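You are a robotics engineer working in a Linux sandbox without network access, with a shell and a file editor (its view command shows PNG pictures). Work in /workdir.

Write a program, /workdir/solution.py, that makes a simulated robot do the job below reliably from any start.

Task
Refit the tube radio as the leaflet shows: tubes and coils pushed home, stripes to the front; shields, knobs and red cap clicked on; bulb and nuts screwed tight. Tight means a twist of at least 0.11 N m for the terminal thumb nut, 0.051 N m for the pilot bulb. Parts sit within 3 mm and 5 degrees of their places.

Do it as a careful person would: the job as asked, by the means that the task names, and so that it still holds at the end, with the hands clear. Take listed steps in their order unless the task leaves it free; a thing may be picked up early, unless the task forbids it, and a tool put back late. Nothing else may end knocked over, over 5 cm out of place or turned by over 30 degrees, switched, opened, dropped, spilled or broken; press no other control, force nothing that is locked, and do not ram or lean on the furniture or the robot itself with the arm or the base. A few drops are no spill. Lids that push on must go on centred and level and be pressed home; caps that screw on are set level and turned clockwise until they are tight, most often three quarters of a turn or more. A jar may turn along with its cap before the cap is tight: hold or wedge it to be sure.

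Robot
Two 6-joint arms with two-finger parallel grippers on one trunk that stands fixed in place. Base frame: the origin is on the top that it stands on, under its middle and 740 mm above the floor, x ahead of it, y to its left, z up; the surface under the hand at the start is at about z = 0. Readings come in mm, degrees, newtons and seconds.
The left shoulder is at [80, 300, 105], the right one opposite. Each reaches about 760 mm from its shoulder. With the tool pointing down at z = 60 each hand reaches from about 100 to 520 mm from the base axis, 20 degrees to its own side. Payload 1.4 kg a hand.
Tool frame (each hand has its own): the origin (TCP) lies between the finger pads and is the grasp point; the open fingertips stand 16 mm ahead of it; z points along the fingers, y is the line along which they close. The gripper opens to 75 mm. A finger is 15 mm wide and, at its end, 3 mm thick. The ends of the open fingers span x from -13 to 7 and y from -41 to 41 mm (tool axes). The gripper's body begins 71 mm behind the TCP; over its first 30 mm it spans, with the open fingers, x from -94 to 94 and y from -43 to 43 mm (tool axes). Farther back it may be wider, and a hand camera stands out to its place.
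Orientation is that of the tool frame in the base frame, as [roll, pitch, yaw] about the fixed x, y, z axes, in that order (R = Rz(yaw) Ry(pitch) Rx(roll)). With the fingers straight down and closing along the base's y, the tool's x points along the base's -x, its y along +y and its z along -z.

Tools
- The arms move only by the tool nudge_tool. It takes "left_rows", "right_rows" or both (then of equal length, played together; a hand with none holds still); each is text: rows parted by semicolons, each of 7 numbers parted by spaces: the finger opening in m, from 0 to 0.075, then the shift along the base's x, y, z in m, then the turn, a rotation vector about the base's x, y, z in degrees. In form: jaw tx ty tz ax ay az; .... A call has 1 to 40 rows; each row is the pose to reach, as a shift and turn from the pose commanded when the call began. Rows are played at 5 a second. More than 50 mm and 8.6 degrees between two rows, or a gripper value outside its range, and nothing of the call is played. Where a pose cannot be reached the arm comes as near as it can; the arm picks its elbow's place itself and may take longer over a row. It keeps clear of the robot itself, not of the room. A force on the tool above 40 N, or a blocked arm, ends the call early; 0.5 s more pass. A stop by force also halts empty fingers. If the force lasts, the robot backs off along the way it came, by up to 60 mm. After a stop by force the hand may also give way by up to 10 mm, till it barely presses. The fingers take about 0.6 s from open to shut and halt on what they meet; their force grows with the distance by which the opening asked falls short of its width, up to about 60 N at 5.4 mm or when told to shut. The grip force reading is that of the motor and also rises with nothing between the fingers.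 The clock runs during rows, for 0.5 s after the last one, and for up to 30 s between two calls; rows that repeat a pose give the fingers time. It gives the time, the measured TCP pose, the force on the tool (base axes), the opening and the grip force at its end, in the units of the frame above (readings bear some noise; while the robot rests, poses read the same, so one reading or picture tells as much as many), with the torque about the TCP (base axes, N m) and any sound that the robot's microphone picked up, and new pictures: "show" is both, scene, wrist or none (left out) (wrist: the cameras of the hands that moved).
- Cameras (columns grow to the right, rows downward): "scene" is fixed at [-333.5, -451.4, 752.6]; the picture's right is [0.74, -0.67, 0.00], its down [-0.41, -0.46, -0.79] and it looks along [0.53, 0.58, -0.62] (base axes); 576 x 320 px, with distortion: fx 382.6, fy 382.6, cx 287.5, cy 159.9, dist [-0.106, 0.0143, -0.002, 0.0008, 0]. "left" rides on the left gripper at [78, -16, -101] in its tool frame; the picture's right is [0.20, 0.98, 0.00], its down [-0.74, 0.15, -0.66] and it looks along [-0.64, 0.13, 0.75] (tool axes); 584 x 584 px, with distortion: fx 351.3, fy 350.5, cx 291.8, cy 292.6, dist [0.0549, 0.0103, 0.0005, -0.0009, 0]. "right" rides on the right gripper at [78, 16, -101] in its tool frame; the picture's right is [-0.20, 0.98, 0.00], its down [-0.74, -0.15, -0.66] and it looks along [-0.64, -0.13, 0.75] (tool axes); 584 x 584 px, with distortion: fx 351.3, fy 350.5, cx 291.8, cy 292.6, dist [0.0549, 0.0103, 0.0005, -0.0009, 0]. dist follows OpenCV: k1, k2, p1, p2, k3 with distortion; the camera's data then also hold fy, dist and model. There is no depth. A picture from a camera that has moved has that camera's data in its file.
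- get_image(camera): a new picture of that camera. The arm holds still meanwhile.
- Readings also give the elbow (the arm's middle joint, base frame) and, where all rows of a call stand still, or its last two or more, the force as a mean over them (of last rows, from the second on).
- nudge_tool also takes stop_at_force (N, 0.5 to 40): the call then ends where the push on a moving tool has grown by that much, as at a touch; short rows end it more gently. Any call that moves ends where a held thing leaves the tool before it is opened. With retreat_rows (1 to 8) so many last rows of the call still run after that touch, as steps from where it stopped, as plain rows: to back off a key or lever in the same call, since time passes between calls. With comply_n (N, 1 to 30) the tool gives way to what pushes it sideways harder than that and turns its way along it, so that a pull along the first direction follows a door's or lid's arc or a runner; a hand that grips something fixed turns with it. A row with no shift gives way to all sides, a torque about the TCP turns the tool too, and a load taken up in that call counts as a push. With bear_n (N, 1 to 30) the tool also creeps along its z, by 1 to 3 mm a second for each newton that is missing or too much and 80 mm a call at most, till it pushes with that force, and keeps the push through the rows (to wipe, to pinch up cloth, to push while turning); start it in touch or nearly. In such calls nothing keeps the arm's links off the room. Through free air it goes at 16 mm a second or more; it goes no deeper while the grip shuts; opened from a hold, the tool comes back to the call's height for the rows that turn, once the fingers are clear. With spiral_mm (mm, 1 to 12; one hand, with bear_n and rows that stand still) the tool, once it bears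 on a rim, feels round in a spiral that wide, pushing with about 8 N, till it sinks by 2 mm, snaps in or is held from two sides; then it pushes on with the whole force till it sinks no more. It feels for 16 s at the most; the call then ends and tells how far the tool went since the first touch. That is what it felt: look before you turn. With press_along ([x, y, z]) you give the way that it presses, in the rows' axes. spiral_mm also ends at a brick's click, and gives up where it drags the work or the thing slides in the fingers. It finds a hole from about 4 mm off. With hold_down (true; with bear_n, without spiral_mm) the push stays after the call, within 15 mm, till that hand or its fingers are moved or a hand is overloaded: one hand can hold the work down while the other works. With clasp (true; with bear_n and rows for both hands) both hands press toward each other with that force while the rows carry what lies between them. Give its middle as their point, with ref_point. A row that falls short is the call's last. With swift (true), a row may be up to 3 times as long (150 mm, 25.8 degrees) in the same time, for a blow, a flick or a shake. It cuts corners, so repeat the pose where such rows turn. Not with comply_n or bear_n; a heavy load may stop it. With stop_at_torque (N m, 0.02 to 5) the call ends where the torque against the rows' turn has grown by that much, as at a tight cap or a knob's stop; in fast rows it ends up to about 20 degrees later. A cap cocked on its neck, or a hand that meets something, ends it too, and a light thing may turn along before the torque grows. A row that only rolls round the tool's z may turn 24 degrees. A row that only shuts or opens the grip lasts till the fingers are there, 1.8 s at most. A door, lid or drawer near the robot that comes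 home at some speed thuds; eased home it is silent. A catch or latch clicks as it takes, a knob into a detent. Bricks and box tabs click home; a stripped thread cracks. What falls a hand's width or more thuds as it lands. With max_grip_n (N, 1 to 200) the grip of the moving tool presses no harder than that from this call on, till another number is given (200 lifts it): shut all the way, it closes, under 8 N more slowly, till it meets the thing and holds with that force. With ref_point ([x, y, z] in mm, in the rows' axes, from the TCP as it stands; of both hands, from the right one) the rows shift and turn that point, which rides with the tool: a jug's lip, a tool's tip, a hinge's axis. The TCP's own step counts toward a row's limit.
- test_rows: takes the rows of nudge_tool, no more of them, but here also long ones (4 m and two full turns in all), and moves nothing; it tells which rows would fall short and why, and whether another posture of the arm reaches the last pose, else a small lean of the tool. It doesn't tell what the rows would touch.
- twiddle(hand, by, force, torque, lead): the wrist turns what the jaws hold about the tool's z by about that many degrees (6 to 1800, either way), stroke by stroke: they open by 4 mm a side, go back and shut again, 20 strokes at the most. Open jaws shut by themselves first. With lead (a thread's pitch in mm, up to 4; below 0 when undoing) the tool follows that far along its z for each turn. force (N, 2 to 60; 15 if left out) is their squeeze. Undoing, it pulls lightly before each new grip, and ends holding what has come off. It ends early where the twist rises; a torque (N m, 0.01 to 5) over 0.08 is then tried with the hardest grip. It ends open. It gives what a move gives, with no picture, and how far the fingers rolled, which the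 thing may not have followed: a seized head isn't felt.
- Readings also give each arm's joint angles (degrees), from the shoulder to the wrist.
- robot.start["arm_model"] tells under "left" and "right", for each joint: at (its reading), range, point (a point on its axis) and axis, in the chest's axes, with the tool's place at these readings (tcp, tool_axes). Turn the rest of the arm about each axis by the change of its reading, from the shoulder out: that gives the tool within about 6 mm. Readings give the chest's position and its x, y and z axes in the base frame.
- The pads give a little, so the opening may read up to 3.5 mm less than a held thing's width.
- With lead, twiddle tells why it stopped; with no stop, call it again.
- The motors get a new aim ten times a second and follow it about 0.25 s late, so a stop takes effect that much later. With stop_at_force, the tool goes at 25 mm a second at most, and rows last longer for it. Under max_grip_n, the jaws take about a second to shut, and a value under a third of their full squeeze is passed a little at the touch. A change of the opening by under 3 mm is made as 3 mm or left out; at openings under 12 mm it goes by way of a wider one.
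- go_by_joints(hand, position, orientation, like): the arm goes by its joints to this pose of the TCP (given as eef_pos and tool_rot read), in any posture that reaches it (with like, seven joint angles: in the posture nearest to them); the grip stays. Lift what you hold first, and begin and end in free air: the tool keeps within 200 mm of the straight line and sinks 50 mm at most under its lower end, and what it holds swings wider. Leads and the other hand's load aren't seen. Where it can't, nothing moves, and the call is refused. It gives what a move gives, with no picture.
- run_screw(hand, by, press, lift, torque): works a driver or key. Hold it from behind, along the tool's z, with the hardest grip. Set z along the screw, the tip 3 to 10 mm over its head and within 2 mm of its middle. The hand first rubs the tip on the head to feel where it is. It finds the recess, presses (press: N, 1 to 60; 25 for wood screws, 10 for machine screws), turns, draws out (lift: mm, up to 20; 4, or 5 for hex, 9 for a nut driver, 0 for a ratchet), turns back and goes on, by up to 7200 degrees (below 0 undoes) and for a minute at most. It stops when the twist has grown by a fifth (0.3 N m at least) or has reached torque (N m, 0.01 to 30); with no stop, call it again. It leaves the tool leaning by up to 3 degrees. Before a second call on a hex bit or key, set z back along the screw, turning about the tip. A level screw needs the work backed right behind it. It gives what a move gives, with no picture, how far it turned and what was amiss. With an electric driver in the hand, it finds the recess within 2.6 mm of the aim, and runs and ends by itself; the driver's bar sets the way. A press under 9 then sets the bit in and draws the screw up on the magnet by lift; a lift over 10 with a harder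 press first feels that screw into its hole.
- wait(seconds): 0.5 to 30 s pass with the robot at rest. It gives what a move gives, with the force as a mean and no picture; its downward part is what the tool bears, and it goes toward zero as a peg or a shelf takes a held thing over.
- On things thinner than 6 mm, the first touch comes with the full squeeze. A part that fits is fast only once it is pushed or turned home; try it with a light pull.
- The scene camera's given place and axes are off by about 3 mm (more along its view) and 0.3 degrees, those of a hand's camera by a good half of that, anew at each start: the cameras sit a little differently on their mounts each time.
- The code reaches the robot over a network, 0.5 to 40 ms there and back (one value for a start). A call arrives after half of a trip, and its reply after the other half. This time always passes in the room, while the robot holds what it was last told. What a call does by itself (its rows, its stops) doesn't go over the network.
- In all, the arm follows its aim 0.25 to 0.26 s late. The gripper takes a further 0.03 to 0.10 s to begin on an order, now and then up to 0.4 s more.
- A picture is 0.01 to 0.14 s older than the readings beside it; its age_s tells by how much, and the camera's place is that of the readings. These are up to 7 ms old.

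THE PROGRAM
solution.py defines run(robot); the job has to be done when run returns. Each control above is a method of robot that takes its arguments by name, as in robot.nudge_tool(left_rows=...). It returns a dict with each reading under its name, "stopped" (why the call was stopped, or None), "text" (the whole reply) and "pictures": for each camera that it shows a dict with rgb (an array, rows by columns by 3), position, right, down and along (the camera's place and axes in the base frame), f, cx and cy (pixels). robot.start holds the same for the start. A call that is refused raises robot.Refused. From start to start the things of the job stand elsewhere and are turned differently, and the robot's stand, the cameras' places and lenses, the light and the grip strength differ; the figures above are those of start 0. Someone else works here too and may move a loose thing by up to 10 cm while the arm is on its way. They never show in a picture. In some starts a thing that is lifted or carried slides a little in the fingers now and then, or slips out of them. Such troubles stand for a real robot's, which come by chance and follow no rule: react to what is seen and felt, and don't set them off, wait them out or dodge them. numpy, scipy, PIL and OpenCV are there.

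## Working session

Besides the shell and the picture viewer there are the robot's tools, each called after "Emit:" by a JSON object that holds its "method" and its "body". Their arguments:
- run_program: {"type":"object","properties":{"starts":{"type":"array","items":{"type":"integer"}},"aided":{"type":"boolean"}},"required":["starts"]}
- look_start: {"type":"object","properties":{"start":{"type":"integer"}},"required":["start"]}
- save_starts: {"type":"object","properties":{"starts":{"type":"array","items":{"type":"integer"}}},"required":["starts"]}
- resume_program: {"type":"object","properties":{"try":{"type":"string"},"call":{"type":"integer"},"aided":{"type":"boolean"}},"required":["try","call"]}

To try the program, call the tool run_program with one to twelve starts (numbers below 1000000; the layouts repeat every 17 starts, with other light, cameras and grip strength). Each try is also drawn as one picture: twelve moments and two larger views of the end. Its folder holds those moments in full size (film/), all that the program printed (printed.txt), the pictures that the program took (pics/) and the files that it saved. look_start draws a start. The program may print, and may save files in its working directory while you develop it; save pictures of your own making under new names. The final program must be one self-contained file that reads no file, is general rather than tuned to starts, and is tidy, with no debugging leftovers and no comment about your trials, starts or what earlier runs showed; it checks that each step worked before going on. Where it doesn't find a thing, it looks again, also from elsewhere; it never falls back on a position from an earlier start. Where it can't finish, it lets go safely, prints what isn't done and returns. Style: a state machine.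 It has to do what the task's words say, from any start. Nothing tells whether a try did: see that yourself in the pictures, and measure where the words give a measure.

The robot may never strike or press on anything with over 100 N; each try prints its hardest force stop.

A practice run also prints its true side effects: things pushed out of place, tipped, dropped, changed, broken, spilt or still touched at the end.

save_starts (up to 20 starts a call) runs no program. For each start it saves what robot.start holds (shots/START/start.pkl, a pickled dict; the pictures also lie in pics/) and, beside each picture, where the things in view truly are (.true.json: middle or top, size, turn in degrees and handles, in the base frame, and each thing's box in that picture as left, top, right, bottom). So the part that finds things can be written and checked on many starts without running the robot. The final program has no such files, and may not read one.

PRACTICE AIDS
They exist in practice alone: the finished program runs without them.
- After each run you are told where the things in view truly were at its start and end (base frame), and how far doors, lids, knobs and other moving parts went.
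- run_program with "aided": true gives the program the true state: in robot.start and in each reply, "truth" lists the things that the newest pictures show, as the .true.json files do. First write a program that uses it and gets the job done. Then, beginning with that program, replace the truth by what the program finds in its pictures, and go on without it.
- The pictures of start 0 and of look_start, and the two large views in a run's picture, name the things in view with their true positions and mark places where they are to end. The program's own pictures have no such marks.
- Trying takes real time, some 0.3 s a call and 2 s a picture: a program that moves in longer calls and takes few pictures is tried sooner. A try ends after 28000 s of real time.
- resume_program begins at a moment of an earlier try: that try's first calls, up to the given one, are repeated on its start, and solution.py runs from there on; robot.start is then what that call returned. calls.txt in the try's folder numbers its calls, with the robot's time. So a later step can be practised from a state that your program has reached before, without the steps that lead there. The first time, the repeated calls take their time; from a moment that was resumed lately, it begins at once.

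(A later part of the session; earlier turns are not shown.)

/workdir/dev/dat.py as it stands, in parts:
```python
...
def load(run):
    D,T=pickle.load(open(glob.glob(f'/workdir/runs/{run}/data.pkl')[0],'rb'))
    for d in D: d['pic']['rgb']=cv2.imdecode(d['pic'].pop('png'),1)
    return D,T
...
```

View /workdir/start0/pics/000_scene.png

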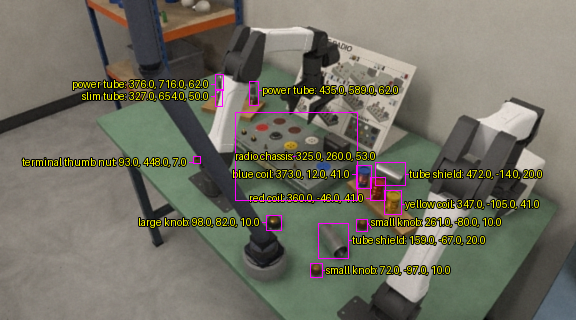

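```bash
cd /workdir && ls pics | tail -50; ls runs/011_start1 runs/016_start18; cat runs/011_start1/log.txt | cut -c1-200 | tail -50; cat dev/ex10.py dev/p1.py; python3 -c "
import pickle
L=pickle.load(open('dev/LAY.pkl','rb'))
for t in L[1]: print({k:v for k,v in t.items() if k!='box'})
"
```

```text
all0.png
all1.png
m.png
m2.png
runs/011_start1:
calls.txt
film
film.png
log.pkl
log.txt
pics
printed.txt
solution.py

runs/016_start18:
calls.txt
film
film.png
log.txt
pics
printed.txt
solution.py
views.pkl
slim B [ 2.2 -2.5 13. ] -> [ 0.4 -3.   9.4 -3.6 -3.8 -0.6] {'the left tool went since the first touch': [0.0, -0.2, -0.2]} 24
pic 14
press 6 711.1 [-1.1  1.7 13.5  2.6  1.5  0.3] F [3.2 0.6 7.6] [0.12, -0.01, -0.03] w 25.5 55.2 
press 9 712.6 [-1.8  2.1 12.9  2.5  1.5  0.4] F [ 1.6 -1.2 10.1] [0.11, 0.11, 0.04] w 25.5 54.6 
press 12 714.0 [-2.9  2.6 10.8  2.8  2.1  0.5] F [ 0.5  0.3 11.1] [0.18, 0.03, 0.09] w 25.5 54.6 
press 16 715.7 [-3.9  2.4  9.2  2.7  2.2  0.4] F [-0.4  1.8 19.4] [0.2, 0.21, -0.03] w 25.5 55.3 
press 20 717.2 [-6.3  2.9  6.9  2.5  2.5  0.3] F [ 1.3  1.1 23.6] [0.26, 0.29, -0.01] w 25.5 55.4 
press 25 719.0 [-7.   3.   5.8  2.4  2.7  0.2] F [-0.7  0.5 28.5] [0.33, 0.29, 0.04] w 25.5 54.9 
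relax 721.3 [ 0.5  1.4 13.7  3.5  1.9  0.7] F [1.2 2.5 3.2] [-0.06, -0.12, 0.02] w 25.5 55.6 
pic 15
pic 16
pic 17
   TRUE slim tube [279.0, 474.0, 50.0] -97.0 0 [6.0, 94.0] 
   TRUE slim tube [272.0, 185.0, 96.0] -94.0 10 [49.0, 142.0] 
POWER
pic 18
pic 19
grip 733.0 [ 0.1 -0.3 -0.8  0.4 -0.  -0.3] F [ 0.2 -0.1  2. ] [-0.04, 0.0, 0.0] w 39.9 56.6 
pic 20
pic 21
pic 22
power A [ 1.9  0.8 12.7] -> [ 1.   0.2 10.3] [ 1.6 -1.3  9.6] [ 1.8 -1.   9.6] 14
power A [ 1.6  2.5 12.6] -> [ 5.5  1.7 12.9] [ 7.4 -1.3 12.9] [ 1.9 -0.9  9.1] 14
power A [ 0.6  0.9 12. ] -> [ 0.6  0.7 10. ] [ 0.6 -0.6 11.7] [ 8.1 -6.4 13.3] 14
power A [ 0.  -1.3 11.3] -> [ 0.3 -1.8 10.2] [ 0.7 -1.8 10.3] [ 1.8 -3.3 12.4] 14
power A [ 0.5 -1.  10.5] -> [ 0.9 -1.1  9.4] [ 1.4 -1.5  9.5] [ 1.4 -2.5  9. ] 14
power C [ 1.5  1.  12.6] -> [ 1.1 -0.6 10.4] [ 2.  -0.2 10.6] [ 2.2 -1.6 10.1] 14
power C [ 1.7  2.2 13. ] -> [ 1.7 -0.2 11.4] [ 7.  -1.7 13. ] [ 9.4 -4.4 14.1] 14
power C [ 0.6  0.6 12.4] -> [ 0.7 -0.4 11. ] [ 4.6 -1.6 12.8] [ 7.  -5.7 12.8] 14
power C [ 0.6 -1.1 11.1] -> [ 0.7 -1.3 10.8] [ 1.1 -1.3 10.8] [ 1.4 -1.8 10.6] 14
power C [ 1.8 -1.6 10.6] -> [ 1.4 -1.8 10.1] [ 2.5 -1.5  9.9] [ 2.2 -2.4 10.3] 14
power B [ 4.7  0.7 12.8] -> [ 4.3  1.2 10.1 -1.9 -7.  -0.7] {'the left tool went since the first touch': [0.2, 0.0, -0.8]} 23
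power B [ 1.3  1.2 13.3] -> [-0.2  0.3 11.  -1.  -5.4  0.1] {'the left tool went since the first touch': [0.0, -0.1, -0.2]} 24
power B [-5.8  0.9 13.1] -> [-7.5 -0.2 10.9 -1.  -4.5 -0.4] {'the left tool went since the first touch': [0.2, 0.0, -0.2]} 24
power B [-2.3 -2.4 11.8] -> [-4.1 -2.  10.  -2.8 -3.5 -0.6] {'the left tool went since the first touch': [-0.2, 0.8, -0.1]} 24
power B [ 1.7 -1.8 12.7] -> [ 0.2 -3.4 11.2 -0.5 -6.6 -0.8] {'the left tool went since the first touch': [0.1, 0.0, 0.5]} 24
pic 23
press 6 1075.0 [-1.3 -1.1 11.1  0.9  2.8  0.3] F [0.2 0.4 5.9] [0.03, 0.14, -0.01] w 39.6 56.4 
press 9 1076.6 [-2.  -1.5 10.7  0.7  3.   0.2] F [-0.2  0.6  9.1] [0.04, 0.17, 0.05] w 39.6 56.5 
press 12 1078.1 [-2.2 -1.5  9.8  0.9  3.   0.3] F [ 0.4  1.6 14.2] [0.07, 0.31, 0.02] w 39.6 56.1 
press 16 1079.8 [-3.4 -1.3  8.2  1.   3.5  0.5] F [-0.3  0.6 16.5] [0.09, 0.28, -0.02] w 39.6 56.2 
press 20 1081.6 [-5.2 -1.4  4.1  1.   4.2  0.2] F [-0.5  0.8 19.3] [0.15, 0.33, -0.01] w 39.6 55.9 
press 25 1083.5 [-6.5 -1.1  2.7  0.8  4.   0.2] F [-0.2 -1.3 28. ] [0.14, 0.43, -0.01] w 39.6 56.1 
press 30 1085.2 [-3.5 -2.3  0.8  0.5  3.2  0.4] F [ 0.8 -0.4 30.9] [0.14, 0.51, 0.04] w 39.6 55.5 
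relax 1088.0 [ 6.  -4.1  9.5  0.8  2.8  0.6] F [0.2 0.4 2.2] [0.0, 0.06, -0.02] w 39.6 55.8 
pic 24
pic 25
pic 26
   TRUE power tube [352.0, 501.0, 62.0] -97.0 0 [6.0, 117.0] 
   TRUE power tube [348.0, 244.0, 69.0] -108.0 85 [39.0, 100.0] 
def run(robot):
    A = {h: Arm(robot, h) for h in SHOULDER}; rng = np.random.default_rng(0); TR = {}; D = []
    def shot(a, tag):
        a.play([a.aim], show='wrist'); r = a.reply; p = dict(r['pictures'][a.hand])
        for t in r.get('truth') or []: TR[t['name'], tuple(t['centre'])] = t
        p['png'] = cv2.imencode('.png', p.pop('rgb'))[1]
        D.append(dict(tag=tag, hand=a.hand, joints=a.joints.copy(), width=a.width, pic=p, truth=r.get('truth'), mount=a.model.given_mount))
        pr(tag, a.hand, r['clock'], a.joints, a.joints-backward(a.hand, a.aim))
    for t in robot.start['truth']: TR[t['name'], tuple(t['centre'])] = t
    B = stand_blocks()
    def blocks(a):
        o = A['left' if a.hand == 'right' else 'right']; h, l, _ = o.spheres(o.joints, 75, o.load)
        return B+[column(pose(s[:3]), s[3], -s[3], s[3]) for s in l]+[Block(o.tool, (-95, -60, -215), (100, 60, 16))]
    try:
        for a in A.values():
            a.travel(a.joints+[0, -14, -4, 0, 0, 0], B); a.travel(a.raised([a.side*30, 0, 0, 0, 0, 0]), B)
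        for a in A.values():
            for sw in (30, -15, -60):
                a.travel(np.array([a.side*sw, -22, 9, -7, 0, 0.]), blocks(a)); shot(a, 'sweep')
            a.travel(a.raised([a.side*45, 0, 0, 0, 0, 0]), blocks(a))
        c = [t for t in TR.values() if t['name'] == 'radio chassis'][0]['centre']; C = pose((c[0], c[1], 50))
        B += chassis_blocks(C)+[Block(C @ pose((190, 0, -50), rot(1, 20)), (0, -215, 0), (100, 215, 300))]
        B += [Block(pose(), (-200, -1100, 0), (900, c[1]-190, 125)), Block(pose(), (-200, c[1]+190, 0), (900, 1100, 125)), Block(pose(), (480, -1100, 0), (900, 1100, 180))]
        for a in A.values():
            J, E = (np.concatenate(x) for x in zip(*[a.outlooks(placed(C, (10, y, 0)), (190, 260)) for y in (-70, 0, 70)]))
            k = rng.permutation(len(J))[:1500]; J, E = J[k], E[k]
            J = J[(E[:, 2] > 190) & (a.room(J, blocks(a), 75)[0] > 24) & (a.model.tool(J)[:, 2, 3] > 115)][:300]; pr(len(J))
            S = a.model.sensitivity(J)[1]; P = a.model.covariance.copy(); N = a.model.NOISE
            for i in range(12):
                G = S@P@S.swapaxes(1, 2)+N; k = np.argmax(np.linalg.slogdet(G)[1]-abs(J-a.joints).max(1)/150)
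                P = P-P@S[k].T@np.linalg.solve(G[k], S[k]@P); a.travel(J[k], blocks(a)); shot(a, 'plate'); m = length(J-J[k]) > 25; J, S = J[m], S[m]
            for rad, bs in ((450, (-45, -17, 12, 40, 68)), (230, (90, 45, 0, -45, -85))):
                for b in bs:
                    t = SHOULDER[a.hand]*[1, 1, 0]+ring(rad, 0, b*a.side); J, E = a.outlooks(t, (290, 340))
                    cost = angle_between(unit(E-t), UP)+abs(J-a.joints).max(1)/8+1000*(a.room(J, blocks(a), 75)[0] < 20)
                    k = np.argmin(cost); pr(t, E[k], cost[k])
                    if cost[k] < 1000: a.travel(J[k], blocks(a)); shot(a, 'survey')
            a.travel(a.raised([a.side*45, 0, 0, 0, 0, 0]), blocks(a))
    finally:
        pickle.dump((D, list(TR.values())), open('data.pkl', 'wb'))
import sys,time,pickle,lay,fake
from sol import *
np.set_printoptions(precision=0,suppress=True,linewidth=190)
K={k.name:k for k,_ in STEPS};K['terminal thumb nut']=NUT;K['red bulb cap']=CAP
def tframe(t):
    k=K[t['name']];c=np.array(t['centre'])
    if t['tilt']<45: return pose((c[0],c[1],t['foot_top_z'][0]+k.pins),rot(2,t['yaw']+90))
    return pose((c[0],c[1],0),rot(2,t['yaw']+180))@k.rests[1]
class B:
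    def __init__(s,n):
        T=pickle.load(open('LAY.pkl','rb'))[n];r=fake.Fake(n);s.arms=[Arm(r,h) for h in SHOULDER]
        s.parts=[Part(K[t['name']],tframe(t),True) for t in T if t['name'] in K]
        c=[t['centre'] for t in T if t['name']=='radio chassis'][0];s.C=pose((c[0]+2,c[1],50))
        s.fixed=stand_blocks([(60,300,0),(60,-300,0)])+chassis_blocks(s.C)+[Block(s.C@pose((190,10,-50),rot(1,20)),(0,-235,0),(100,235,300))]
        s.fixed+=[column(pose((c[0]+305,c[1]-560,0)),65,0,165),column(pose((c[0]+290,c[1]+600,0)),55,0,180)]
        for t in T:
            if 'holder' in t['name']: h=np.array(t['size'])/2;s.fixed.append(Block(pose(t['centre'],rot(2,t['yaw'])),-h,h))
        s.fixed+=[Block(pose(),(120,c[1]+715,-500),(2000,2000,1500)),Block(pose(),(120,-2000,-500),(2000,c[1]-715,1500))]
        for a in s.arms: a.joints=a.parked=a.raised([a.side*(60 if a.side*c[1]>-200 else 20),0,0,0,0,0])
    def blocks(s,arm,without=None):
        return s.fixed+[p.block() for p in s.parts if p is not without]+[b for a in s.arms if arm and a is not arm for b in a.blocks()]
if __name__=='__main__':
  for n in map(int,sys.argv[1:]):
    try: b=B(n)
    except IndexError: print(n,'no chassis');continue
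    out=[];t0=time.time()
    for k,xy in STEPS:
        home=b.C@pose((*xy,k.seat));c=[p for p in b.parts if p.kind is k and not p.fitted]
        if not c: out.append(k.name[:3]+':?');b.parts.append(Part(k,home,fitted=True));continue
        p=min(c,key=lambda p:length(p.middle-home[:3,3]));o=k.name.split()[-1][:4]+':'
        for i in range(5):
            cost,a,h,F,sock=Planner(b,p,home).next_move()
            if not np.isfinite(cost): o+=f'FAIL{p.middle}';break
            pit=np.degrees(np.arctan2(-h[2,0],-h[2,2]));o+=f'{a.hand[0].upper()}{pit:.0f}'+(f'[{cost:.0f}]' if i==0 and cost>3 else '')
            a.jaw=a.width=k.opening
            def go(T,bl,tag):
                global o
                j=a.model.joints(T) if T.shape==(4,4) else T
                try: a.route(j,bl)
                except Trouble: o+=' NOROUTE'+tag
                a.joints=j
            go(hovering(p.frame@h,k.extent(p.frame)[1]),b.blocks(a),'1')
            if not p.in_socket:
                a.load=moved_spheres(inverse(h),k.spheres());a.width=2*k.radius
                go(hovering(F@h,k.extent(F)[1]+sock*max(0,k.clear-35)),b.blocks(a,p),'2');a.load=np.zeros((0,4))
            p.frame=F;go(a.parked,b.blocks(a),'3')
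            if sock and (p.in_socket or k.pins or fastening_costs(k,h)<REGRIP): break
            p.in_socket=sock;o+='>' if sock else ('^' if F[2,2]>.7 else '_')
        p.frame=home;p.fitted=True;out.append(o)
    print(n,b.C[:2,3],f'{time.time()-t0:.0f}s',' '.join(out),flush=True)
{'name': 'terminal thumb nut', 'centre': [542.0, 453.0, 7.0], 'size': [22.0, 22.0, 14.0], 'yaw': 67.0, 'tilt': 0, 'foot_top_z': [0.0, 14.0]}
{'name': 'terminal thumb nut', 'centre': [83.0, 487.0, 7.0], 'size': [22.0, 22.0, 14.0], 'yaw': -76.0, 'tilt': 0, 'foot_top_z': [0.0, 14.0]}
{'name': 'pilot bulb', 'centre': [235.0, -122.0, 8.0], 'size': [15.0, 15.0, 30.0], 'yaw': 73.0, 'tilt': 90, 'foot_top_z': [0.0, 15.0]}
{'name': 'red bulb cap', 'centre': [344.0, -388.0, 14.0], 'size': [27.0, 27.0, 39.0], 'yaw': 7.0, 'tilt': 90, 'foot_top_z': [0.0, 27.0]}
{'name': 'red coil', 'centre': [359.0, -177.0, 41.0], 'size': [36.0, 36.0, 70.0], 'yaw': -91.0, 'tilt': 0, 'foot_top_z': [6.0, 76.0]}
{'name': 'yellow coil', 'centre': [480.0, -286.0, 17.0], 'size': [36.0, 36.0, 70.0], 'yaw': -89.0, 'tilt': 89, 'foot_top_z': [-7.0, 41.0]}
{'name': 'blue coil', 'centre': [360.0, -117.0, 41.0], 'size': [36.0, 36.0, 70.0], 'yaw': -91.0, 'tilt': 0, 'foot_top_z': [6.0, 76.0]}
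{'name': 'slim tube', 'centre': [279.0, 474.0, 50.0], 'size': [28.0, 28.0, 88.0], 'yaw': -97.0, 'tilt': 0, 'foot_top_z': [6.0, 94.0]}
{'name': 'slim tube', 'centre': [270.0, 405.0, 50.0], 'size': [28.0, 28.0, 88.0], 'yaw': -97.0, 'tilt': 0, 'foot_top_z': [6.0, 94.0]}
{'name': 'tube shield', 'centre': [99.0, -10.0, 20.0], 'size': [40.0, 40.0, 82.0], 'yaw': 110.0, 'tilt': 90, 'foot_top_z': [0.0, 40.0]}
{'name': 'tube shield', 'centre': [104.0, 129.0, 20.0], 'size': [40.0, 40.0, 82.0], 'yaw': -37.0, 'tilt': 90, 'foot_top_z': [0.0, 40.0]}
{'name': 'power tube', 'centre': [352.0, 501.0, 62.0], 'size': [41.0, 40.0, 111.0], 'yaw': -97.0, 'tilt': 0, 'foot_top_z': [6.0, 117.0]}
{'name': 'power tube', 'centre': [336.0, 362.0, 62.0], 'size': [41.0, 40.0, 111.0], 'yaw': -97.0, 'tilt': 0, 'foot_top_z': [6.0, 117.0]}
{'name': 'rectifier tube', 'centre': [344.0, 431.0, 63.0], 'size': [47.0, 46.0, 114.0], 'yaw': -97.0, 'tilt': 0, 'foot_top_z': [6.0, 120.0]}
{'name': 'tube holder', 'centre': [309.0, 435.0, 10.0], 'size': [210.0, 130.0, 20.0], 'yaw': -97.0, 'tilt': 0, 'foot_top_z': [0.0, 20.0]}
{'name': 'coil holder', 'centre': [359.0, -202.0, 10.0], 'size': [230.0, 64.0, 20.0], 'yaw': -91.0, 'tilt': 0, 'foot_top_z': [0.0, 20.0]}
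{'name': 'small knob', 'centre': [131.0, -220.0, 10.0], 'size': [25.0, 25.0, 20.0], 'yaw': 20.0, 'tilt': 0, 'foot_top_z': [0.0, 20.0]}
{'name': 'large knob', 'centre': [422.0, 15.0, 10.0], 'size': [37.0, 37.0, 20.0], 'yaw': -144.0, 'tilt': 0, 'foot_top_z': [0.0, 20.0]}
{'name': 'small knob', 'centre': [282.0, -182.0, 10.0], 'size': [25.0, 25.0, 20.0], 'yaw': 164.0, 'tilt': 0, 'foot_top_z': [0.0, 20.0]}
{'name': 'radio chassis', 'centre': [275.0, 110.0, 53.0], 'size': [360.0, 210.0, 106.0], 'yaw': -90.0, 'tilt': 0, 'foot_top_z': [0.0, 106.0]}
{'name': 'speaker', 'centre': [580.0, -450.0, 80.0], 'size': [88.0, 95.0, 160.0], 'yaw': -102.0, 'tilt': 0, 'foot_top_z': [0.0, 160.0]}
{'name': 'leaflet', 'centre': [564.0, 109.0, 133.0], 'size': [420.0, 193.0, 265.0], 'yaw': -90.0, 'tilt': 0, 'foot_top_z': [0.0, 265.0]}
{'name': 'pencil', 'centre': [563.0, 726.0, 89.0], 'size': [172.0, 8.0, 8.0], 'yaw': -29.0, 'tilt': 83, 'foot_top_z': [4.0, 175.0]}
```

```bash
cd /workdir && cat runs/010_start1/printed.txt | cut -c1-400 | tail -8; grep -A6 -E "regrip (8|25|60) " runs/010_start1/log.txt | cut -c1-150 | awk '{print $1,$2,$(NF-5),$(NF-4),$(NF-3),$(NF-1),$NF}' | paste - - -; grep -A14 SLIM runs/010_start1/log.txt | tail -3; tail -14 runs/010_start1/log.txt | cut -c1-170; for r in 014_start18 014_start19 014_start22 014_start25 015_start4{0,4,6,7,8,9} 015_start50; do echo $r $(tail -1 runs/$r/calls.txt | cut -c1-40); done
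```

```text
regrip 8 [0.01, -0.05, 0.05] 21.0 9.1	turn 38 [0.03, -0.01, 0.07] 21.0 10.1	turn 36 [0.02, 0.09, 0.06] 21.0 8.7
turn 34 [0.02, 0.1, 0.12] 21.0 8.7	turn 30 [0.04, 0.07, 0.06] 20.7 7.6	turn 20 [0.08, 0.03, 0.05] 19.8 4.9
turn 0 [0.07, 0.04, 0.12] 21.3 5.7		
press 20 753.3 [-4.5 -0.4 -6.2 -0.3  1.7  0.6] F [ 0.6 -1.9 15.3] [0.0, -0.15, 0.08] w 25.8 56.9 {'heard': 'snap'}
press 25 755.2 [-7.2  0.4 -8.9 -0.2  2.   0.6] F [-1.4 -0.6 22.7] [0.25, -0.15, 0.1] w 25.8 56.6 
relax 757.5 [-0.8 -0.8 -1.6 -0.9 -0.1  0.9] F [1.1 2.2 3.5] [0.05, 0.08, -0.12] w 25.8 57.3 
pic 34
try 744.8 [-0.3  0.8 10.9 -0.1 -0.2  0.2] F [0.8 0.9 4.3] [0.03, 0.09, 0.01] w 25.8 56.7 
press 6 746.7 [-0.4 -0.6  9.9 -0.2  0.3  0.4] F [ 1.6 -0.1  4.5] [-0.01, 0.02, 0.02] w 25.8 57.3 
press 9 748.3 [-0.8 -0.4  7.6 -0.1  0.6  0.6] F [ 1.1 -0.3  6.6] [0.02, -0.05, 0.07] w 25.8 56.9 
press 12 749.8 [-1.6 -0.2  2.9 -0.1  1.   0.8] F [-0.1 -1.6  7.3] [-0.02, -0.07, 0.16] w 25.8 57.3 
press 16 751.5 [-3.8 -0.  -0.  -0.4  1.1  0.6] F [ 0.4 -0.1 14.6] [0.09, -0.02, 0.06] w 25.8 57.3 
press 20 753.3 [-4.5 -0.4 -6.2 -0.3  1.7  0.6] F [ 0.6 -1.9 15.3] [0.0, -0.15, 0.08] w 25.8 56.9 {'heard': 'snap'}
press 25 755.2 [-7.2  0.4 -8.9 -0.2  2.   0.6] F [-1.4 -0.6 22.7] [0.25, -0.15, 0.1] w 25.8 56.6 
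relax 757.5 [-0.8 -0.8 -1.6 -0.9 -0.1  0.9] F [1.1 2.2 3.5] [0.05, 0.08, -0.12] w 25.8 57.3 
pic 35
pic 36
pic 37
   TRUE slim tube [279.0, 474.0, 50.0] -97.0 0 [6.0, 94.0] 
   TRUE slim tube [273.0, 180.0, 80.0] -90.0 1 [36.0, 124.0] 
014_start18 107 174.2 s nudge_tool
014_start19 105 174.1 s nudge_tool
014_start22 107 175.0 s nudge_tool
014_start25 105 175.3 s nudge_tool
015_start40 100 188.1 s nudge_tool
015_start44 105 192.2 s nudge_tool
015_start46 101 186.5 s nudge_tool
015_start47 104 201.4 s nudge_tool
015_start48 106 211.2 s nudge_tool
015_start49 103 187.1 s nudge_tool
015_start50 101 181.0 s nudge_toolawk: cmd. line:1: (FILENAME=- FNR=8) fatal: attempt to access field -4
```

```bash
cd /workdir && sed -n '1,75p' runs/010_start1/log.txt | grep -v ^pic | sed -e 's/ F \[[^]]*\]//' | cut -c1-175 | sed -n '16,66p'; tail -3 runs/010_start1/printed.txt | cut -c1-600
```

```text
turn -70 157.7 [ 0.4 -1.5 -1.2 -0.9  0.1  0.8] [0.04, 0.05, 0.08] w 19.5 10.6 
86.257576387952
regrip 164.1 [ 0.4  0.3 -0.6  0.2 -0.2  0.3] [0.06, 0.02, 0.02] w 20.4 10.6 
turn -70 170.2 [ 0.4 -0.6 -2.2  0.   0.2  0.8] [-0.04, -0.1, 0.04] w 19.5 14.2 
85.13236090824414
regrip 176.6 [ 0.3  0.6 -0.2  0.1 -0.3  0.2] [-0.04, 0.01, -0.04] w 20.4 11.1 
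turn -70 183.1 [ 0.4 -1.  -2.  -0.6  0.2  0.6] [0.1, -0.04, 0.04] w 19.5 13.7 
84.41832046411075
regrip 190.6 [ 0.   0.4 -0.6  0.2 -0.5  0.1] [0.02, -0.03, -0.04] w 20.4 9.2 
turn -70 198.3 [ 0.1 -1.1 -1.6 -0.5  0.1  0.4] [-0.05, -0.03, 0.07] w 19.5 13.4 
83.34868143011981
regrip 204.7 [ 0.4  0.2 -0.4  0.1 -0.3  0. ] [0.03, 0.04, -0.06] w 20.4 10.6 
turn -70 210.0 [ 0.  -1.  -2.3 -0.6  0.2  0.7] [0.17, -0.04, 0.04] w 19.5 14.4 
82.41459993224152
regrip 215.7 [ 0.   1.   0.1  0.1 -0.4  0. ] [0.04, -0.1, 0.03] w 20.4 9.4 
turn -70 221.0 [ 0.3 -1.8 -2.1 -0.9  0.2  0.5] [0.04, 0.03, 0.04] w 19.5 14.2 
82.00528293492782
regrip 226.6 [ 0.3  0.3 -0.8 -0.1 -0.2 -0.2] [-0.02, -0.08, -0.03] w 20.1 12.7 
turn -70 232.8 [ 0.2 -1.2 -2.1 -0.4  0.2  0.8] [0.02, 0.07, 0.09] w 19.8 10.6 
80.69451269988227
regrip 243.2 [ 0.7 -0.9 -0.1  0.3 -0.1  0.2] [0.04, -0.06, 0.0] w 20.4 9.4 
turn -70 249.3 [ 0.6 -1.1 -1.1 -0.2  0.4  0.7] [-0.08, -0.06, 0.02] w 19.5 14.9 
80.13238217085996
regrip 256.7 [ 0.1  0.4 -0.1  0.1 -0.2 -0.2] [0.05, 0.02, 0.03] w 20.4 10.6 
turn -70 263.6 [ 0.3 -1.8 -1.6 -0.3  0.5  0.9] [-0.05, 0.03, 0.05] w 19.5 14.1 
79.56003341511007
regrip 270.0 [ 0.   0.4 -0.4 -0.  -0.3  0.2] [0.04, 0.02, 0.01] w 20.4 10.4 
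turn -70 276.9 [ 0.2 -1.6 -1.6 -0.7 -0.1  0.6] [0.1, 0.07, 0.05] w 19.5 13.0 
78.64013798698065
regrip 283.5 [ 0.3 -0.1 -0.8  0.  -0.3 -0.1] [0.03, -0.04, 0.02] w 20.4 10.3 
turn -70 289.2 [ 0.4 -1.7 -1.3 -0.8  0.1  1.9] [-0.03, -0.13, 0.22] w 19.5 15.6 
77.31080513874684
regrip 294.8 [ 0.4  0.1 -0.8  0.1 -0.2  0.1] [0.03, -0.05, 0.01] w 20.1 8.8 
turn -70 302.7 [ 0.3 -1.4 -2.9 -0.7  0.   0.4] [0.01, 0.04, 0.03] w 19.8 10.0 
76.03311650984138
regrip 308.3 [ 0.2  0.7 -0.5 -0.1 -0.2  0.1] [0.03, -0.06, -0.04] w 20.4 11.2 
turn -70 316.2 [ 0.4 -1.  -3.1 -0.3  0.3  1. ] [0.0, -0.1, 0.21] w 19.5 17.0 
74.98900128257628
regrip 321.9 [-0.1  0.4 -1.   0.1 -0.2  0. ] [0.02, -0.02, -0.02] w 20.4 10.1 
turn -70 330.1 [ 0.1 -1.3 -2.7 -0.4  0.2  0.6] [-0.04, -0.1, 0.12] w 19.5 11.6 
73.44403886891403
regrip 337.7 [ 0.4 -0.  -0.7  0.  -0.3  0. ] [0.05, 0.14, -0.03] w 20.4 14.4 
   TRUE terminal thumb nut [542.0, 453.0, 7.0] 67.0 0 [0.0, 14.0] 
   TRUE terminal thumb nut [207.0, 262.0, 63.0] 117.0 0 [56.0, 70.0] 
regrip 8 347.0 [-0.6 -0.4 -0.2 -0.4 -0.1  0.1] [0.01, -0.05, 0.05] w 21.0 9.1 
turn 38 347.7 [-0.5 -0.1 -0.7 -0.3  0.   0.6] [0.03, -0.01, 0.07] w 21.0 10.1 
turn 36 348.5 [-0.3 -0.2 -0.6 -0.5 -0.2  0.9] [0.02, 0.09, 0.06] w 21.0 8.7 
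turn 34 349.2 [-0.5  0.1 -0.7 -0.2 -0.2  1. ] [0.02, 0.1, 0.12] w 21.0 8.7 
turn 30 349.9 [-0.3 -0.3 -0.9 -0.4 -0.3  0.8] [0.04, 0.07, 0.06] w 20.7 7.6 
turn 20 351.4 [ 1.1  0.3 -1.2 -0.2 -0.5  0.7] [0.08, 0.03, 0.05] w 19.8 4.9 
turn 0 353.0 [ 0.6 -0.2 -1.2 -0.6 -0.1  1.1] [0.07, 0.04, 0.12] w 21.3 5.7 
```

```bash
cd /workdir && sed -n '1,200p' runs/009_start1/log.txt | grep -v ^pic | sed -e 's/ F \[[^]]*\]//' | cut -c1-190 | tail -22; tail -32 runs/009_start1/solution.py; ls -la runs/010_start1/printed.txt; cat runs/010_start1/printed.txt | head
```

```text
press 30 255.5 [-7.4  0.2 -9.1 -0.2  2.  -0.4] [0.35, 0.22, 0.04] w 25.8 56.8 
relax 258.2 [-0.  -1.4 -0.9 -0.4 -0.1 -0.3] [0.13, 0.1, 0.02] w 25.8 57.0 
   TRUE slim tube [279.0, 474.0, 50.0] -97.0 0 [6.0, 94.0] 
   TRUE slim tube [273.0, 180.0, 80.0] -90.0 0 [36.0, 124.0] 
POWER
grip 272.4 [ 0.5 -1.  -1.5  0.7 -2.7 -0. ] [0.06, -0.06, -0.01] w 39.9 57.2 
over 280.2 [-0.1  0.5 18.1  0.   0.1  0.3] [0.01, 0.05, -0.12] w 39.9 56.5 
down 15 281.2 [-1.1  0.7 14.2  0.1  0.2  0.2] [0.0, 0.06, 0.01] w 39.9 56.8 
down 12 282.1 [-0.6  0.5 12.8  0.   0.1  0.2] [0.06, 0.07, 0.01] w 39.9 57.0 
down 9 283.1 [-0.7  0.6 12.6 -0.  -0.3  0.2] [0.09, 0.17, 0.01] w 39.9 56.6 
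   TRUE power tube [352.0, 500.0, 62.0] -98.0 0 [6.0, 117.0] 
   TRUE power tube [337.0, 241.0, 106.0] -90.0 3 [49.0, 163.0] 
press 6 285.1 [-1.4  0.7 11.8 -0.  -0.   0.1] [0.0, 0.07, 0.01] w 39.9 56.9 
press 9 286.6 [-1.6  0.7 11.2 -0.   0.2  0.2] [0.08, -0.04, -0.07] w 39.6 56.6 
press 12 288.1 [-2.1  1.1 10.6  0.1  0.6  0.3] [0.04, 0.05, 0.0] w 39.6 57.6 
press 16 289.9 [-3.8  1.1  9.1  0.1  0.8  0.3] [0.09, 0.07, -0.05] w 39.6 56.7 
press 20 291.6 [-4.7  1.7  6.5  0.3  0.9  0.4] [0.07, 0.01, -0.05] w 39.6 57.2 
press 25 293.5 [-7.   1.8  3.5  0.3  1.4  0. ] [0.1, 0.03, 0.01] w 39.6 56.5 
press 30 295.5 [-8.   1.5  2.4  0.1  1.4  0. ] [0.13, 0.1, -0.04] w 39.6 56.9 
relax 298.5 [-2.7  0.6 11.9 -0.3 -1.2  0.1] [0.07, 0.04, -0.01] w 39.6 57.1 
   TRUE power tube [352.0, 500.0, 62.0] -98.0 0 [6.0, 117.0] 
   TRUE power tube [335.0, 240.0, 106.0] -90.0 0 [50.0, 161.0] 
    A.glide(A.tool); rep(A, 'relax', T)
def spun(T, a): return pose(T[:3, 3], rot(2, a) @ T[:3, :3])
def sweep(A, T, a0, a1, force=0, step=8, **o):
    n = int(abs(a1-a0)/step)+1
    return A.send([A.aim_for(spun(T, a), (0, 0, -force)) for a in np.linspace(a0, a1, n+1)[1:]], **o)
def screw(A, T, name, lo, hi, strokes, jaw, grip, a=0, part=40):
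    for s in range(strokes):
        T = pose(np.r_[T[:2, 3], A.tool[2, 3]], T[:3, :3])
        while a > lo:
            b = max(lo, a-part); sweep(A, T, a, b, 3); a = b; rep(A, f'turn {a}', spun(T, a))
            if A.torque[2] > 0.25: break
        tru(A, name)
        if A.torque[2] > 0.25 or s == strokes-1: break
        A.glide(spun(T, a)); A.set_jaw(jaw); sweep(A, T, a, hi); a = hi; A.settle(spun(T, a)); A.set_jaw(0, max_grip_n=grip); rep(A, 'regrip', spun(T, a))


def run(robot):
    L, R = arms(robot); C = np.array([275, 110, 50.])
    L.glide(shifted(L.tool, [-40, 0, 40])); go(L, tl([83, 487, 120], 83, 0))
    pick(L, tl([83, 487, 19], 83, 0), 40, 35, 100)
    T = tl(C+[-70, 152, 5+19], -15, 0); go(L, shifted(T, [0, 0, 50])); lower(L, T, 18, 0); tru(L, 'nut')
    screw(L, T, 'nut', -90, 90, 7, 34, 60)
    leave(L, 40, 60); tru(L, 'nut'); go(L, tl([200, 330, 200], 0, 25))
    pr('KNOB'); go(R, tl([282, -182, 120], 90, 0)); pick(R, tl([282, -182, 19], 100, 0), 45, 35, 110)
    T = tl(C+[-70, -88, 3+19], 60, 0); go(R, shifted(T, [0, 0, 55])); lower(R, T, 18, 0); tru(R, 'small'); shove(R, T, [6, 9, 12, 16, 20, 25, 30]); leave(R, 45, 70); tru(R, 'small')
    pr('COIL'); pick(R, tl([360, -117, 68], -1, 10), 55, 50, 75)
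    T = tl(C+[-4, -140, 48], 0, 10); go(R, shifted(T, [0, 0, 50])); lower(R, T, 18, 0); tru(R, 'blue'); shove(R, T, [6, 9, 12, 16, 20, 25, 30]); leave(R, 55, 60); tru(R, 'blue')
    go(R, tl([250, -250, 160], 0, 20))
    pr('SLIM'); pick(L, tl([270, 405, 74], -27, 30), 50, 60, 120)
    T = tl(C+[-4, 70, 54], -20, 30); go(L, shifted(T, [0, 0, 90])); lower(L, T, 18, 0); tru(L, 'slim'); shove(L, T, [6, 9, 12, 16, 20, 25, 30]); leave(L, 50, 90); tru(L, 'slim')
    pr('POWER'); pick(L, tl([336, 362, 82], -27, 30), 62, 80, 140)
    T = tl(C+[64, 130, 62], -20, 30); go(L, shifted(T, [0, 0, 110])); lower(L, T, 18, 0); tru(L, 'power'); shove(L, T, [6, 9, 12, 16, 20, 25, 30]); leave(L, 62, 90); tru(L, 'power')
-rw-r--r-- 1 agent agent 0 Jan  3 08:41 runs/010_start1/printed.txt
```

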